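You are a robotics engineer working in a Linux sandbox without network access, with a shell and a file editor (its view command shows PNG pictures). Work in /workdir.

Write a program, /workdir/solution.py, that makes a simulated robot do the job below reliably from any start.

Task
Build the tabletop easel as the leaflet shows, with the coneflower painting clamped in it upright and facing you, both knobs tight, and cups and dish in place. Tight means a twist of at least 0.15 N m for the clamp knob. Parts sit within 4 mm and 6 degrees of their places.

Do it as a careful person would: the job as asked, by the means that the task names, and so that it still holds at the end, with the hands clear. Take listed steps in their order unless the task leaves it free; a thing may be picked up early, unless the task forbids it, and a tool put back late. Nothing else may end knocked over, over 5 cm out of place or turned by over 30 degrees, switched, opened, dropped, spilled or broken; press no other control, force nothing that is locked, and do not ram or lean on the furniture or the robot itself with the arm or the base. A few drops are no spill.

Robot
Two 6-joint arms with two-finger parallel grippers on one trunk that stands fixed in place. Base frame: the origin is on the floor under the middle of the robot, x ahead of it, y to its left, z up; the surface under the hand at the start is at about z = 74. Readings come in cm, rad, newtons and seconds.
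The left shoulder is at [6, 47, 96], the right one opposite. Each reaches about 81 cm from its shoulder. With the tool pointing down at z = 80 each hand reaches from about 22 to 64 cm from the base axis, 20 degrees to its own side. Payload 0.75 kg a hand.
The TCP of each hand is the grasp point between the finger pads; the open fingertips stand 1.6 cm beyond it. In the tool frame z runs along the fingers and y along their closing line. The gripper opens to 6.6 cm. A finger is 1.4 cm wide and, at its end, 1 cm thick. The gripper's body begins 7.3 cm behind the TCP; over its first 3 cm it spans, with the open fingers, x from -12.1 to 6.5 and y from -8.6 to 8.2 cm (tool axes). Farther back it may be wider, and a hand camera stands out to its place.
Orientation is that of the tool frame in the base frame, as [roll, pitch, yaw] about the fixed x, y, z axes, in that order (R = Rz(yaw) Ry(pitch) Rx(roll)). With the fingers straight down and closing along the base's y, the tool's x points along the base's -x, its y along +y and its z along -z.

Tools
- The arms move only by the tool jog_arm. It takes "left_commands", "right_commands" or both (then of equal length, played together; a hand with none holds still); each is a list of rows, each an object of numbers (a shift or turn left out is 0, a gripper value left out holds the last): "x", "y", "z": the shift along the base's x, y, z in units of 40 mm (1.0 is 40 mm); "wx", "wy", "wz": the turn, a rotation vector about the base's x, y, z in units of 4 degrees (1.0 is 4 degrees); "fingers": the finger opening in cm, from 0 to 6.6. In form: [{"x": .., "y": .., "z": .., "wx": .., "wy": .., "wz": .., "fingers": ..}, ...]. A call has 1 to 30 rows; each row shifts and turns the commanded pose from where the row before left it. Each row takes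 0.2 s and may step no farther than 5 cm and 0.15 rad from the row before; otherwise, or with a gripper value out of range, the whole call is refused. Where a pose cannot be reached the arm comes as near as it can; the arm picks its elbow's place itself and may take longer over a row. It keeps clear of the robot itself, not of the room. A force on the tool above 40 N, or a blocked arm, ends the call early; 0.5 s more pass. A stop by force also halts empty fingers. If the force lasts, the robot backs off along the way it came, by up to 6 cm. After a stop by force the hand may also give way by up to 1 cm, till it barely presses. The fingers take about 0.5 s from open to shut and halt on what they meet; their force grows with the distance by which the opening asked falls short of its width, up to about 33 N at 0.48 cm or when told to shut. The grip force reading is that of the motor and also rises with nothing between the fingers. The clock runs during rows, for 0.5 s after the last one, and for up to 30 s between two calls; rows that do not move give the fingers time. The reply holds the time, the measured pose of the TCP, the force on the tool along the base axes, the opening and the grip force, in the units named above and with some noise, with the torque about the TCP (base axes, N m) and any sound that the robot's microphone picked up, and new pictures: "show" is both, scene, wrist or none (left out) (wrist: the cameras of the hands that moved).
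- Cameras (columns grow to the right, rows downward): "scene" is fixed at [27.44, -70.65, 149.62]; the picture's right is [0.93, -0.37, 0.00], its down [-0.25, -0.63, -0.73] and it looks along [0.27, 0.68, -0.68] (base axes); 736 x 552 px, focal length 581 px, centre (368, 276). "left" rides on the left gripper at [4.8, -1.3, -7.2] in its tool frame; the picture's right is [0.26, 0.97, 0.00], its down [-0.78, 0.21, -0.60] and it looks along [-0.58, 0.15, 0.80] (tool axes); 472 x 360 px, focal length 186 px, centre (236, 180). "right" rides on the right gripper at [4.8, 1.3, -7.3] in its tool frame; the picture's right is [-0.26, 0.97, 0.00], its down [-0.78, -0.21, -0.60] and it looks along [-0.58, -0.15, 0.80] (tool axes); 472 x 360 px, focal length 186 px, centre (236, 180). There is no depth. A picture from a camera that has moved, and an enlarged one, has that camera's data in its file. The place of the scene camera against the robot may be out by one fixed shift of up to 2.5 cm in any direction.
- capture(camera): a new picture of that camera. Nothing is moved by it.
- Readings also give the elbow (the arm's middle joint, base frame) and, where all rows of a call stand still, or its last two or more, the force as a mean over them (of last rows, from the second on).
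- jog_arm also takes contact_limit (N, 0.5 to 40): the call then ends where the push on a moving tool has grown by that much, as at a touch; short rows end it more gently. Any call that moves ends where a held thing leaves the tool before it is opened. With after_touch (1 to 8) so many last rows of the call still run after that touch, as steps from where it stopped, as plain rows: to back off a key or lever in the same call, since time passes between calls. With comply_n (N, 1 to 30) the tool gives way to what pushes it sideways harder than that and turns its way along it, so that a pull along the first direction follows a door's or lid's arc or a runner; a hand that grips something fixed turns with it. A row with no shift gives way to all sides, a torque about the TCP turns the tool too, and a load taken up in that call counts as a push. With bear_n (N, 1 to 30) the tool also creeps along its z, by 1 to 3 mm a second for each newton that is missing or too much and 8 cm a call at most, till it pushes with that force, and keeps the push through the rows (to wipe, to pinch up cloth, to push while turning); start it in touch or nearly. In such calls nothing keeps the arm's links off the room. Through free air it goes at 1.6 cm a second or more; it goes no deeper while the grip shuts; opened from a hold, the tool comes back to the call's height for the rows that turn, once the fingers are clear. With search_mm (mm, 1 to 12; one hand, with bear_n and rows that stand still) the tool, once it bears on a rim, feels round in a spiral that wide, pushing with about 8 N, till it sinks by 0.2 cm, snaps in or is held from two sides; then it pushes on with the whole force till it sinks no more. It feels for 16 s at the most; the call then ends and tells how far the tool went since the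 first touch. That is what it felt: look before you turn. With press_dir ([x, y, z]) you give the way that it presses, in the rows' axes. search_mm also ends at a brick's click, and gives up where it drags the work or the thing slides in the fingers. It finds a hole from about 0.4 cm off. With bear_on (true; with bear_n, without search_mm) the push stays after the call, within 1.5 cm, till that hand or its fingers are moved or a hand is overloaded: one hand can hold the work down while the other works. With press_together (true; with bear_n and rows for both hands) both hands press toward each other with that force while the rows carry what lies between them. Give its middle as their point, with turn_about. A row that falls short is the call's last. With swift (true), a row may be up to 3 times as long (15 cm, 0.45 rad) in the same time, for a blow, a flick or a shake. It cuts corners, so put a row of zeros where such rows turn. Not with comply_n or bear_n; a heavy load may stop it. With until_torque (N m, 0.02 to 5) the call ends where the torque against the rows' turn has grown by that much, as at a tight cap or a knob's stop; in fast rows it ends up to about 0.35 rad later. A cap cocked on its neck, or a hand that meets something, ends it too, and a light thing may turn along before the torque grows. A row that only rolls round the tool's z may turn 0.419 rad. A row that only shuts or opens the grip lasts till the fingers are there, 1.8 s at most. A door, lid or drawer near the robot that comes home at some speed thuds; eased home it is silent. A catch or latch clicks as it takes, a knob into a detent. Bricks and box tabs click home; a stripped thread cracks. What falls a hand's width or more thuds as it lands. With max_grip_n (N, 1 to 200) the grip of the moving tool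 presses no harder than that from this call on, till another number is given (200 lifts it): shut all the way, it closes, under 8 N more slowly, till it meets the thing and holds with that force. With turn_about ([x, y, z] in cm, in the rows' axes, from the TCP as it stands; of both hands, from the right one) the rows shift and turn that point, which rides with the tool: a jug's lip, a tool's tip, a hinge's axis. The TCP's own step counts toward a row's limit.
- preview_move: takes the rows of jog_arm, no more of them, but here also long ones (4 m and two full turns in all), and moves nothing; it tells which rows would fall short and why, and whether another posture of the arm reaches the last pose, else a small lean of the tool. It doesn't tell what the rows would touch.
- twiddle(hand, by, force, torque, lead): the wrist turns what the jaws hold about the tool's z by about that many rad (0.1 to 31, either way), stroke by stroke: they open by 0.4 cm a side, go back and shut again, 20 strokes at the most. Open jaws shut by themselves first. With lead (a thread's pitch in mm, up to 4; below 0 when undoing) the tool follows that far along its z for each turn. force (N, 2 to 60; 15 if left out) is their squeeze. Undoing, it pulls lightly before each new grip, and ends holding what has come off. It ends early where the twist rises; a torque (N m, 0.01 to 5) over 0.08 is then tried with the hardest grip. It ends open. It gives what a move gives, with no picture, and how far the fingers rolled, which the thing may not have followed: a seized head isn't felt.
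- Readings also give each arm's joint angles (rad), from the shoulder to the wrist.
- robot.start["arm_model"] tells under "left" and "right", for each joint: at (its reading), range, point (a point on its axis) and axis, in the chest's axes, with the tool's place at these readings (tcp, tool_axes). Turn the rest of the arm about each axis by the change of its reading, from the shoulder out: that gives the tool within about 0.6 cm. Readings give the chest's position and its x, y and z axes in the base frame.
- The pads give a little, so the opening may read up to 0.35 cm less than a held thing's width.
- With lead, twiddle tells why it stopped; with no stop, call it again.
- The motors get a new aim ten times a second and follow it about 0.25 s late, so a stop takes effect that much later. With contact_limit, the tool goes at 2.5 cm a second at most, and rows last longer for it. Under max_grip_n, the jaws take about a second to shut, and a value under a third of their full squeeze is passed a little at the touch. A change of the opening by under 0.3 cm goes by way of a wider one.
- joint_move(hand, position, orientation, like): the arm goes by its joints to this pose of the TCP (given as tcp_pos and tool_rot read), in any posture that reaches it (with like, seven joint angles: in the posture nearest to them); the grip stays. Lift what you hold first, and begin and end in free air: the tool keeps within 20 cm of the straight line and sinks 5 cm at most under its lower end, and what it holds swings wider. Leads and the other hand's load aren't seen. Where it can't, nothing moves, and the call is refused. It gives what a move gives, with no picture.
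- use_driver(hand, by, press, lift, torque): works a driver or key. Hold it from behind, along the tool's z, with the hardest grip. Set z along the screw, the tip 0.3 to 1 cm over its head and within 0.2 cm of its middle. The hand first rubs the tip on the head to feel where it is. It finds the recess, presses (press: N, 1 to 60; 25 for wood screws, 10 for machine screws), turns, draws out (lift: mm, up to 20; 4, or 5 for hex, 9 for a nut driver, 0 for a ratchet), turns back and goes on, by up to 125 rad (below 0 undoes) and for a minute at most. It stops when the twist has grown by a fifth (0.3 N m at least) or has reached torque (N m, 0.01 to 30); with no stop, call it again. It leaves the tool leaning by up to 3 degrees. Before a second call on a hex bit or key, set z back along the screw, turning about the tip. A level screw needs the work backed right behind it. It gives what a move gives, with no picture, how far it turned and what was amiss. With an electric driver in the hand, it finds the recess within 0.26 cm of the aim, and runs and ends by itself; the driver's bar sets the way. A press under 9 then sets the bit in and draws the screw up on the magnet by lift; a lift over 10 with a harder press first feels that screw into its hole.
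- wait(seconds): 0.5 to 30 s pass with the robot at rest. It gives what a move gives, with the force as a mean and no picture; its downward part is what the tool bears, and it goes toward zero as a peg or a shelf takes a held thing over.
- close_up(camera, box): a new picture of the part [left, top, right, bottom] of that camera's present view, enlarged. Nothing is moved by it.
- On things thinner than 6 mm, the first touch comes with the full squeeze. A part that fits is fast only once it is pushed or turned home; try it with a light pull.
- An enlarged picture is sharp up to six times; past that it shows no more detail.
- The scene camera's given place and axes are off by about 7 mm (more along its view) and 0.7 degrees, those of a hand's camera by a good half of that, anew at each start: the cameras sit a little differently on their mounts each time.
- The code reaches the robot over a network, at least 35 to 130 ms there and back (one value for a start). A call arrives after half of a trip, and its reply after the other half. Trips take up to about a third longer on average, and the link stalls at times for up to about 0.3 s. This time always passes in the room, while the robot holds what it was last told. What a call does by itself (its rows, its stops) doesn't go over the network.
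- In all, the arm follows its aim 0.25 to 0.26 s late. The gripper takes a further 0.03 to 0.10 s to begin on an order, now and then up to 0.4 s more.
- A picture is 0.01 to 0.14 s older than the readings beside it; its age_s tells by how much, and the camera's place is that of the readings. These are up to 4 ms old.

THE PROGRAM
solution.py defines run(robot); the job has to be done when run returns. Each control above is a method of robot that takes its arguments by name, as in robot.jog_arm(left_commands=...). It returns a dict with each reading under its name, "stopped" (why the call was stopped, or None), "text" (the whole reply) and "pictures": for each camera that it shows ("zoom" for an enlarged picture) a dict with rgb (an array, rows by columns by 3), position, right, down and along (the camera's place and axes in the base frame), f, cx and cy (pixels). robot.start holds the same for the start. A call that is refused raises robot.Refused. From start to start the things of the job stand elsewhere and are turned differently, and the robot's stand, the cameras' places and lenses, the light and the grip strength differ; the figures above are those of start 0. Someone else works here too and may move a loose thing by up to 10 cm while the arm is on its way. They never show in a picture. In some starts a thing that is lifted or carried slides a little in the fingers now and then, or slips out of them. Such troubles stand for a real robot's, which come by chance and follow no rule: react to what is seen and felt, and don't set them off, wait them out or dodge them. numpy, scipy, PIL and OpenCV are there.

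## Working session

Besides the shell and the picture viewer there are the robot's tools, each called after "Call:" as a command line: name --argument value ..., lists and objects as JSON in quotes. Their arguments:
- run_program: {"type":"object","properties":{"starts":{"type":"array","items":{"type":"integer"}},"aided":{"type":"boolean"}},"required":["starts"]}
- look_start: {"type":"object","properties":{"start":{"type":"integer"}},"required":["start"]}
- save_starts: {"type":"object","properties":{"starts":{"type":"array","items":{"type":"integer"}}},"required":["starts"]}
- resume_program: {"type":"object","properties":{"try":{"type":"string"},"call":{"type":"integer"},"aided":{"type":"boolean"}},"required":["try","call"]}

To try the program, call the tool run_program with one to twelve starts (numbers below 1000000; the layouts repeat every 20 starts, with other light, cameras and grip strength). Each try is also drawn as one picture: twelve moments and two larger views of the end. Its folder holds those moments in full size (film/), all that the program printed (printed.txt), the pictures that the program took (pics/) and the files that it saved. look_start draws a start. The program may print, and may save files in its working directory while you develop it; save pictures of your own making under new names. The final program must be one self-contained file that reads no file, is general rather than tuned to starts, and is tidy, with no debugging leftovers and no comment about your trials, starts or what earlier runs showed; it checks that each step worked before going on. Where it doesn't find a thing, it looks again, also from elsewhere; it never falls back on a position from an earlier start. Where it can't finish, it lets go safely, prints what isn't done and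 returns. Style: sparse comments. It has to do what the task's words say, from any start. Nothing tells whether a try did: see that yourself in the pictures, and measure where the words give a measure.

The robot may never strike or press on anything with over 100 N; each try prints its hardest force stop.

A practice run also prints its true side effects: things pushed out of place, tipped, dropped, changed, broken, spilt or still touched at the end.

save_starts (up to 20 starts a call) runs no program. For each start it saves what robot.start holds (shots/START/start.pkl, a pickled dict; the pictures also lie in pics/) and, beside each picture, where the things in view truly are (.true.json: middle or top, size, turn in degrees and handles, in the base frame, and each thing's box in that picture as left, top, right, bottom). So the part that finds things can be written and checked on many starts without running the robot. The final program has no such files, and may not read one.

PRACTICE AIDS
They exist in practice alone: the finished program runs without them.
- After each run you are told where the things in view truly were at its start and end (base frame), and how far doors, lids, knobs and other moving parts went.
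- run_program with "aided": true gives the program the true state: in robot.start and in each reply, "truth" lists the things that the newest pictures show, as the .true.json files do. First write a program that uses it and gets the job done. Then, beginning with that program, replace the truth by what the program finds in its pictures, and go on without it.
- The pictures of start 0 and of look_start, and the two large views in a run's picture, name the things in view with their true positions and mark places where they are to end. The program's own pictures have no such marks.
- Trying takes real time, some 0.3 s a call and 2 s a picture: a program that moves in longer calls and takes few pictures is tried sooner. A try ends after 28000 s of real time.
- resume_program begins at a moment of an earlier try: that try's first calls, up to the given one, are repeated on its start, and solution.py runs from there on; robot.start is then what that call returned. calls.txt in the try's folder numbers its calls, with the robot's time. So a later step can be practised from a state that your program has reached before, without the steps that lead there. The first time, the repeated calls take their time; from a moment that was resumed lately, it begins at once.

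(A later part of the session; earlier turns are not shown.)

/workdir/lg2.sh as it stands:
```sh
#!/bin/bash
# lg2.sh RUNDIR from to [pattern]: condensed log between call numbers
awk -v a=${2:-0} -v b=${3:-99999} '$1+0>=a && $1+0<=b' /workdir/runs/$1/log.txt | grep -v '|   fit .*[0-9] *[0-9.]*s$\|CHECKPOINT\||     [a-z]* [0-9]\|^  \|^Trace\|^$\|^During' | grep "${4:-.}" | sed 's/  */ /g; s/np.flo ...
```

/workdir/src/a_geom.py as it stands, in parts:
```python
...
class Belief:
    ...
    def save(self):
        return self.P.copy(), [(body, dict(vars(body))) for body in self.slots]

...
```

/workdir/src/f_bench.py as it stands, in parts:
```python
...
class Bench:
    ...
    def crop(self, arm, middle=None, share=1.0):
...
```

```bash
cd /workdir; W=190 ./lg2.sh 033_start1026 0 130 | head -60; awk '$1+0>=392 && $1+0<=442' runs/033_start1026/log.txt | cut -c1-170 | head -120; ls runs/033_start1026/d | grep png | sort -n | tr '\n' ' ' | cut -c1-2500
```

```text
4 8| BOARD 0.61 [46.3 9.4] 0.51 [42.1 8.7] 0.54 [44.9 6.6] 0.52 [44.9 12.2]
46 130| MISHAP the ledge has gone
53 142| EASEL 0.66 0.65 0.60 [-5.64 0.81] 0.2
53 142| ASIDE peg
53 142| PLAN peg [('12.9', 'r', 'Spot'), ('13.1', 'r', 'Spot'), ('13.3', 'r', 'Spot')]
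53 142| hold right [-0.22 -0.13 1. ] z [ 0.75 0.43 -0.5 ] y [-0.5 0.87 -0. ] q [ 0.67 0.84 1.45 1.83 0.48 -2.21]
65 193| closing, off by [ 0.04 0. -0.01] [-1.2 -0.9 3.7]
66 194| gap 1.21 for 1.40
69 196| PLAN peg [('9.4', 'r', 'Spot'), ('9.6', 'r', 'Spot'), ('9.6', 'r', 'Spot')]
69 196| hold right [-0.29 -0.1 0.87] z [ 0.75 0.4 -0.53] y [-0.47 0.88 0.01] q [ 0.71 1.03 1.08 1.44 0.47 -1.77]
80 216| ASIDE knob
80 216| PLAN knob [('11.8', 'l', 'Spot'), ('12.5', 'l', 'Spot'), ('12.7', 'l', 'Spot')]
80 216| hold left [ 0.2 -0.05 1.26] z [-0.68 0.18 -0.71] y [-0.26 -0.97 -0. ] q [-0.53 0.86 1.28 -0.43 0.22 0.5 ]
95 263| closing, off by [0.08 0.12 0.09] [ 8.3 -4.8 -5.9]
96 264| gap 2.55 for 2.68
99 266| PLAN knob [('9.6', 'l', 'Spot'), ('10.4', 'l', 'Spot'), ('11.8', 'l', 'Spot')]
99 266| hold left [ 0.28 -0.04 1. ] z [-0.68 0.18 -0.71] y [-0.25 -0.97 -0. ] q [-0.54 1.09 0.91 -0.25 0.38 0.32]
108 286| STOP stopped in row 6 (left hand): the force on the tool passed its limit at 40 N (the readings are from after the stop); the commanded pose is now the measured one
108 286| MISHAP stopped in row 6 (left hand): the force on the tool passed its limit at 40 N (the readings are from after the stop); the commanded pose is now the measured one
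116 296| EASEL 0.65 0.63 0.56 [-5.66 0.77] 0.1
116 296| ASIDE knob
116 296| PLAN knob [('10.0', 'l', 'Spot'), ('10.8', 'l', 'Spot'), ('12.2', 'l', 'Spot')]
116 296| hold left [-0.16 0.21 1. ] z [ 0.36 -0.61 -0.71] y [ 0.86 0.5 -0. ] q [-0.01 -1. 2.12 -0. 1.31 -0.01]
126 329| STOP stopped in row 5 (left hand): the force on the tool passed its limit at 40 N (the readings are from after the stop); the commanded pose is now the measured one
126 329| MISHAP stopped in row 5 (left hand): the force on the tool passed its limit at 40 N (the readings are from after the stop); the commanded pose is now the measured one
392 803|   fit [391, 392] many 0.84 n600 moved 0.03 3.9  0.68s
392 803|    REST peg [-0.04 -0.02 -0.03  0.13 -3.13  1.8 ]
392 803| CHECKPOINT in_peg12 cpu 277
395 803|   fit [393, 394, 395] many 0.74 n1823 moved 0.06 0.1  0.68s
395 803|    EASEL 0.74 [-5.53  0.84] 0.4
403 824|   fit [401] many 0.79 n1526 moved 0.01 0.1  0.28s
403 824|   fit [402] many 0.79 n885 moved 0.00 0.0  0.19s
403 824|   fit [403] many 0.78 n1147 moved 0.00 0.1  0.27s
403 824|   fit [401, 402, 403] painting 0.87 n151 moved 0.01 0.0  0.06s
403 824|   fit [401, 402, 403] clamp 0.89 n375 moved 0.01 0.1  0.08s
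403 824|   fit [401, 402, 403] rail 0.87 n246 moved 0.00 0.0  0.06s
403 824|   fit [401, 402, 403] dish 0.74 n76 moved 0.03 0.3  0.06s
403 824|   fit [401, 402, 403] cup 0.82 n104 moved 0.02 0.1  0.05s
403 824|   fit [401, 402, 403] cup 0.79 n80 moved 0.03 0.9  0.06s
403 824|   fit [401, 402, 403] knob 0.90 n78 moved 0.00 0.4  0.06s
403 824|   fit [401, 402, 403] knob 0.89 n78 moved 0.00 0.3  0.06s
403 824|   fit [401, 402, 403] ledge 0.59 n486 moved 0.23 5.7  0.21s
403 824|     ledge 0.27 508 0.46 3 [ 0.89 -0.    0.45] [36.5  6.1 80. ] 0
403 824|   fit [401, 402, 403] ledge 0.56 n259 moved 0.15 2.1  0.11s
403 824|     ledge 0.26 525 0.46 5 [-0.03  0.01  1.  ] [33.2  8.  78.4] 0
403 824|   fit [401, 402, 403] ledge 0.39 n559 moved 0.30 8.5  0.24s
403 824|     ledge 0.26 1224 0.29 -196 [0.14 0.02 0.99] [36.3  6.3 78.4] 0
403 824|   fit [401, 402, 403] ledge 0.54 n415 moved 0.14 5.6  0.21s
403 824|     ledge 0.23 715 0.39 -42 [ 0.88  0.01 -0.48] [35.5  2.8 80. ] 0
403 824|   fit [401, 402, 403] ledge 0.49 n144 moved 0.26 4.6  0.17s
403 824|     ledge 0.26 215 0.51 12 [-0.04 -0.02  1.  ] [33.2  7.9 78.2] 0
403 824|   fit [401, 402, 403] ledge 0.53 n260 moved 0.08 0.4  0.17s
403 824|     ledge 0.33 543 0.44 -4 [-0. -0.  1.] [33.2  8.  78.3] 0
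403 824|   fit [401, 402, 403] ledge 0.57 n134 moved 0.12 0.7  0.17s
403 824|     ledge 0.33 215 0.52 15 [-0. -0.  1.] [33.1  7.8 78.3] 0
403 824|   fit [401, 402, 403] ledge 0.51 n304 moved 0.20 4.0  0.20s
403 824|     ledge 0.26 579 0.42 -15 [0.07 0.   1.  ] [33.3  7.7 78.3] 0
403 824|   fit [401, 402, 403] ledge 0.40 n552 moved 0.24 3.5  0.21s
403 824|     ledge 0.22 1014 0.31 -143 [-0.04  0.02  1.  ] [35.6  5.8 78.4] 0
403 824|   fit [401, 402, 403] ledge 0.49 n425 moved 0.65 6.5  0.21s
403 824|     ledge 0.22 997 0.36 -87 [-0.1   0.03  0.99] [35.  10.1 78.5] 0
403 824|   fit [401, 402, 403] ledge 0.41 n257 moved 0.51 10.1  0.20s
403 824|     ledge 0.22 459 0.33 -57 [ 0.17 -0.01 -0.98] [35.3  5.5 78.5] 0
405 839|   fit [405] many 0.77 n558 moved 0.01 0.0  0.18s
405 839|   fit [405] ledge 0.52 n117 moved 0.24 5.5  0.14s
405 839|     ledge 0.20 262 0.44 -2 [-0.97 -0.02 -0.25] [41.6 21.2 79.7] 0
405 839|   fit [405] ledge 0.29 n232 moved 0.00 0.0 REJECT 0.10s
405 839|     ledge 0.17 460 0.19 -120 [-0. -0.  1.] [42.  20.8 78.3] 0
405 839|   fit [405] ledge 0.46 n185 moved 0.58 11.9  0.15s
405 839|     ledge 0.16 411 0.40 -21 [ 0.98 -0.04 -0.18] [42.8 21.3 79.7] 0
405 839|   fit [405] ledge 0.61 n221 moved 0.89 20.5  0.16s
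405 839|     ledge 0.14 222 0.45 -1 [ 0.91 -0.03 -0.41] [46.9 21.4 79.6] 0
405 839|   fit [405] ledge 0.53 n95 moved 0.24 3.4  0.14s
405 839|     ledge 0.19 194 0.44 -2 [ 0.98  0.   -0.2 ] [42.6 20.2 79.9] 0
405 839|   fit [405] ledge 0.30 n238 moved 0.23 3.2  0.13s
405 839|     ledge 0.17 456 0.23 -98 [-0.05 -0.01  1.  ] [42.  20.9 78.2] 0
405 839|   fit [405] ledge 0.35 n185 moved 0.24 2.3  0.08s
405 839|     ledge 0.16 402 0.27 -70 [ 1.   -0.02 -0.01] [42.7 20.8 79.8] 0
405 839|   fit [405] ledge 0.30 n209 moved 0.17 7.4  0.13s
405 839|     ledge 0.16 404 0.24 -86 [ 0.25 -0.    0.97] [42.8 20.6 79.2] 0
407 848|   fit [407] many 0.76 n311 moved 0.00 0.0  0.12s
409 854|   fit [409] many 0.75 n354 moved 0.00 0.0  0.13s
411 861|   fit [411] many 0.75 n556 moved 0.00 0.0  0.11s
413 867|   fit [413] many 0.77 n660 moved 0.01 0.1  0.12s
413 867|   fit [413] ledge 0.47 n214 moved 0.21 3.7  0.11s
413 867|     ledge 0.19 393 0.33 -47 [ 1.    0.   -0.04] [48.  20.8 79.7] 0
413 867|   fit [413] ledge 0.48 n228 moved 0.12 2.6  0.10s
413 867|     ledge 0.19 411 0.34 -44 [ 1.    0.01 -0.04] [36.  20.6 79.7] 0
413 867|   fit [413] ledge 0.45 n260 moved 0.17 2.6  0.15s
413 867|     ledge 0.18 576 0.31 -79 [ 1.    0.01 -0.04] [41.3 20.7 79.7] 0
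413 867|   fit [413] ledge 0.51 n162 moved 0.18 3.8  0.14s
413 867|     ledge 0.17 233 0.36 -21 [-1.   -0.01 -0.06] [47.  18.8 79.8] 0
413 867|   fit [413] ledge 0.46 n253 moved 0.07 2.7  0.16s
413 867|     ledge 0.20 461 0.30 -70 [ 1.    0.01 -0.04] [46.2 20.7 79.7] 0
413 867|   fit [413] ledge 0.49 n260 moved 0.20 2.6  0.15s
413 867|     ledge 0.19 577 0.32 -74 [ 1.    0.01 -0.04] [41.2 20.7 79.8] 0
413 867|   fit [413] ledge 0.46 n168 moved 0.15 6.6  0.08s
413 867|     ledge 0.18 265 0.39 -16 [-0.11  0.    0.99] [38.5 13.  78.3] 0
413 867|   fit [413] ledge 0.51 n240 moved 0.11 2.5  0.09s
413 867|     ledge 0.17 441 0.34 -48 [ 1.    0.   -0.04] [37.2 20.7 79.7] 0
415 874|   fit [415] many 0.65 n591 moved 0.01 0.3  0.21s
415 874|   fit [415] ledge 0.73 n159 moved 0.15 1.1  0.09s
415 874|     ledge 0.30 334 0.66 71 [-1.    0.01 -0.02] [50.2 11.7 79.7] 0
415 874|   fit [415] ledge 0.65 n217 moved 0.33 10.0  0.15s
415 874|     ledge 0.30 312 0.57 37 [ 0.99 -0.   -0.17] [49.7 12.1 79.7] 0
415 874|   fit [415] ledge 0.54 n260 moved 0.34 10.9  0.16s
415 874|     ledge 0.26 501 0.40 -26 [ 0.96 -0.01  0.27] [49.5 11.7 79.9] 0
415 874|   fit [415] ledge 0.57 n157 moved 0.26 9.2  0.15s
415 874|     ledge 0.25 261 0.47 5 [-0.99  0.01  0.16] [49.9 12.1 79.6] 0
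415 874|   fit [415] ledge 0.61 n215 moved 0.12 5.2  0.13s
415 874|     ledge 0.30 386 0.48 13 [ 0.99 -0.01 -0.1 ] [50.1 11.7 79.7] 0
415 874|   fit [415] ledge 0.57 n215 moved 0.30 0.3  0.14s
415 874|     ledge 0.37 413 0.50 20 [ 1. -0.  0.] [49.6 11.8 79.7] 0
415 874|   fit [415] ledge 0.72 n163 moved 0.06 0.1  0.05s
415 874|     ledge 0.37 316 0.66 65 [-1.  0. -0.] [50.2 11.6 79.7] 0
416 882| STEP ledge 0
416 882| PLAN ledge [('7.5', 'l', 'NoneType'), ('inf', 'r', 'NoneType')]
416 882|    hold left [-1.83  6.79  1.14] z [ 0.26 -0.97  0.  ] y [0. 0. 1.] q [-0.08  0.81  1.72 -1.45  1.29  2.46]
418 889|   fit [418] many 0.68 n713 moved 0.01 0.0  0.23s
420 889|   fit [419, 420] ledge 0.18 n518 moved 0.00 0.0 REJECT 0.52s
420 889|     ledge 1.00 797 0.02 -339 [-1.  0. -0.] [50.2 11.6 79.7] 0
420 889|   fit [419, 420, 418] ledge 0.07 n598 moved 0.00 0.0 REJECT 0.40s
420 889|     ledge 0.12 990 0.03 -418 [-1.  0. -0.] [50.2 11.6 79.7] 0
420 889|   fit [419, 420, 418] ledge 0.07 n599 moved 0.00 0.0 REJECT 0.41s
420 889|     ledge 0.12 990 0.03 -418 [-1.  0. -0.] [50.2 11.6 79.7] 0
420 889| MISHAP the ledge has gone
426 903|   fit [424] many 0.80 n1550 moved 0.00 0.1  0.29s
426 903|   fit [425] many 0.80 n885 moved 0.00 0.0  0.19s
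426 903|   fit [426] many 0.78 n1145 moved 0.00 0.1  0.27s
426 903|   fit [424, 425, 426] painting 0.86 n147 moved 0.01 0.1  0.05s
426 903|   fit [424, 425, 426] clamp 0.90 n388 moved 0.01 0.0  0.07s
426 903|   fit [424, 425, 426] rail 0.87 n243 moved 0.00 0.0  0.06s
426 903|   fit [424, 425, 426] dish 0.71 n80 moved 0.02 0.3  0.05s
426 903|   fit [424, 425, 426] cup 0.82 n101 moved 0.02 0.1  0.06s
426 903|   fit [424, 425, 426] cup 0.82 n90 moved 0.00 0.3  0.06s
426 903|   fit [424, 425, 426] knob 0.94 n87 moved 0.02 0.4  0.06s
426 903|   fit [424, 425, 426] knob 0.90 n80 moved 0.02 0.7  0.06s
426 903|   fit [424, 425, 426] ledge 0.38 n328 moved 0.10 3.6  0.21s
426 903|     ledge 0.27 722 0.30 -110 [0.06 0.   1.  ] [33.8  7.9 78.3] 0
426 903|   fit [424, 425, 426] ledge 0.41 n568 moved 0.21 7.3  0.22s
426 903|     ledge 0.26 1311 0.30 -193 [0.13 0.01 0.99] [36.5  6.5 78.4] 0
426 903|   fit [424, 425, 426] ledge 0.39 n275 moved 0.44 10.4  0.18s
426 903|     ledge 0.23 483 0.31 -66 [ 0.18 -0.01 -0.98] [35.4  5.6 78.4] 0
426 903|   fit [424, 425, 426] ledge 0.59 n602 moved 0.73 18.0  0.23s
426 903|     ledge 0.21 810 0.49 28 [ 0.83 -0.03 -0.56] [38.4  6.  79.8] 0
3.png 4.png 7.png 8.png 9.png 12.png 15.png 17.png 19.png 21.png 23.png 27.png 30.png 34.png 36.png 38.png 40.png 44.png 45.png 46.png 50.png 51.png 52.png 53.png 57.png 58.png 60.png 68.png 69.png 72.png 73.png 78.png 79.png 80.png 85.png 86.png 87.png 89.png 90.png 98.png 99.png 102.png 113.png 114.png 115.png 116.png 119.png 131.png 132.png 133.png 134.png 136.png 137.png 142.png 143.png 144.png 147.png 148.png 149.png 151.png 152.png 160.png 161.png 164.png 165.png 171.png 172.png 173.png 174.png 176.png 177.png 178.png 180.png 181.png 185.png 186.png 192.png 193.png 194.png 195.png 198.png 203.png 210.png 211.png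 212.png 213.png 214.png 215.png 221.png 222.png 223.png 225.png 226.png 233.png 234.png 241.png 242.png 243.png 244.png 247.png 249.png 256.png 257.png 258.png 259.png 260.png 261.png 265.png 266.png 267.png 269.png 270.png 276.png 277.png 280.png 282.png 284.png 294.png 296.png 297.png 301.png 302.png 304.png 310.png 314.png 315.png 316.png 317.png 318.png 323.png 324.png 325.png 332.png 333.png 334.png 336.png 337.png 338.png 344.png 345.png 346.png 347.png 348.png 349.png 353.png 354.png 355.png 357.png 358.png 364.png 365.png 368.png 369.png 370.png 371.png 375.png 376.png 381.png 382.png 384.png 385.png 391.png 392.png 393.png 394.png 395.png 401.png 402.png 403.png 405.png 407.png 409.png 411.png 413.png 415.png 418.png 419.png 420.png 424.png 425.png 426.png 427.png 428.png 429.png 430.png 432.png 434.png 436.png 439.png 440.png 441.png 445.png 446.png 447.png 453.png 454.png 455.png 456.png 457.png 458.png 459.png 460.png 461.png 462.png 463.png 464.png 465.png 466.png 473.png 474.png 475.png 476.png 477.png 478.png 479.png 481.png 483.png 485.png 487.png 490.png 491.png 492.png 496.png 497.png 498.png 499.png 500.png 501.png 502.png 504.png 507.png 508.png 509.png 513.png 514.png 515.png 521.png 522.png 523.png 524.png 525.png 526.png 527.png 528.png 529.png 530.png 531.png 532.png 533.png 534.png 541.png 542.png 543.png 544.png 545.png 546.png 547.png 549.png 552.png 553.png 554.png 558.png 559.png 560.png 561.png 562.png 563.png 564.png 566.png 568.png 570.png 572.png 575.png 576.png 577.png 581.png 582.png 583.png 588.png 589.png 590.png 591.png 592.png 593.png 594.png 595.png 596.png 597.png 598.png 599.png 600.png 601.png 609.png 610.png 611.png 612.png 614.png 615.png 616.png 620.png 621.png 622.png 623.png 624.png 625.png 626.png 628.png 630.png 633.png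 635.png 637.png 639.png 641.png 643.png 646.png 647.png 648.png 652.png 65
```

```bash
cd /workdir; python - <<'E'
from PIL import Image
import glob
ims=[]
for s in (1019,1010,1021,1012):
    f=sorted(glob.glob(f'runs/033_start{s}/film/11_*'))[0]
    im=Image.open(f); print(im.size)
    w,h=im.size
    ims.append(im.crop((int(w*.3),int(h*.2),int(w*.72),int(h*.72))).resize((618,574),Image.LANCZOS))
o=Image.new('RGB',(1236,1148))
for i,im in enumerate(ims): o.paste(im,((i%2)*618,(i//2)*574))
o.save('v/a.png')
E
```

```text
(640, 400)
(640, 400)
(640, 400)
(640, 400)
```

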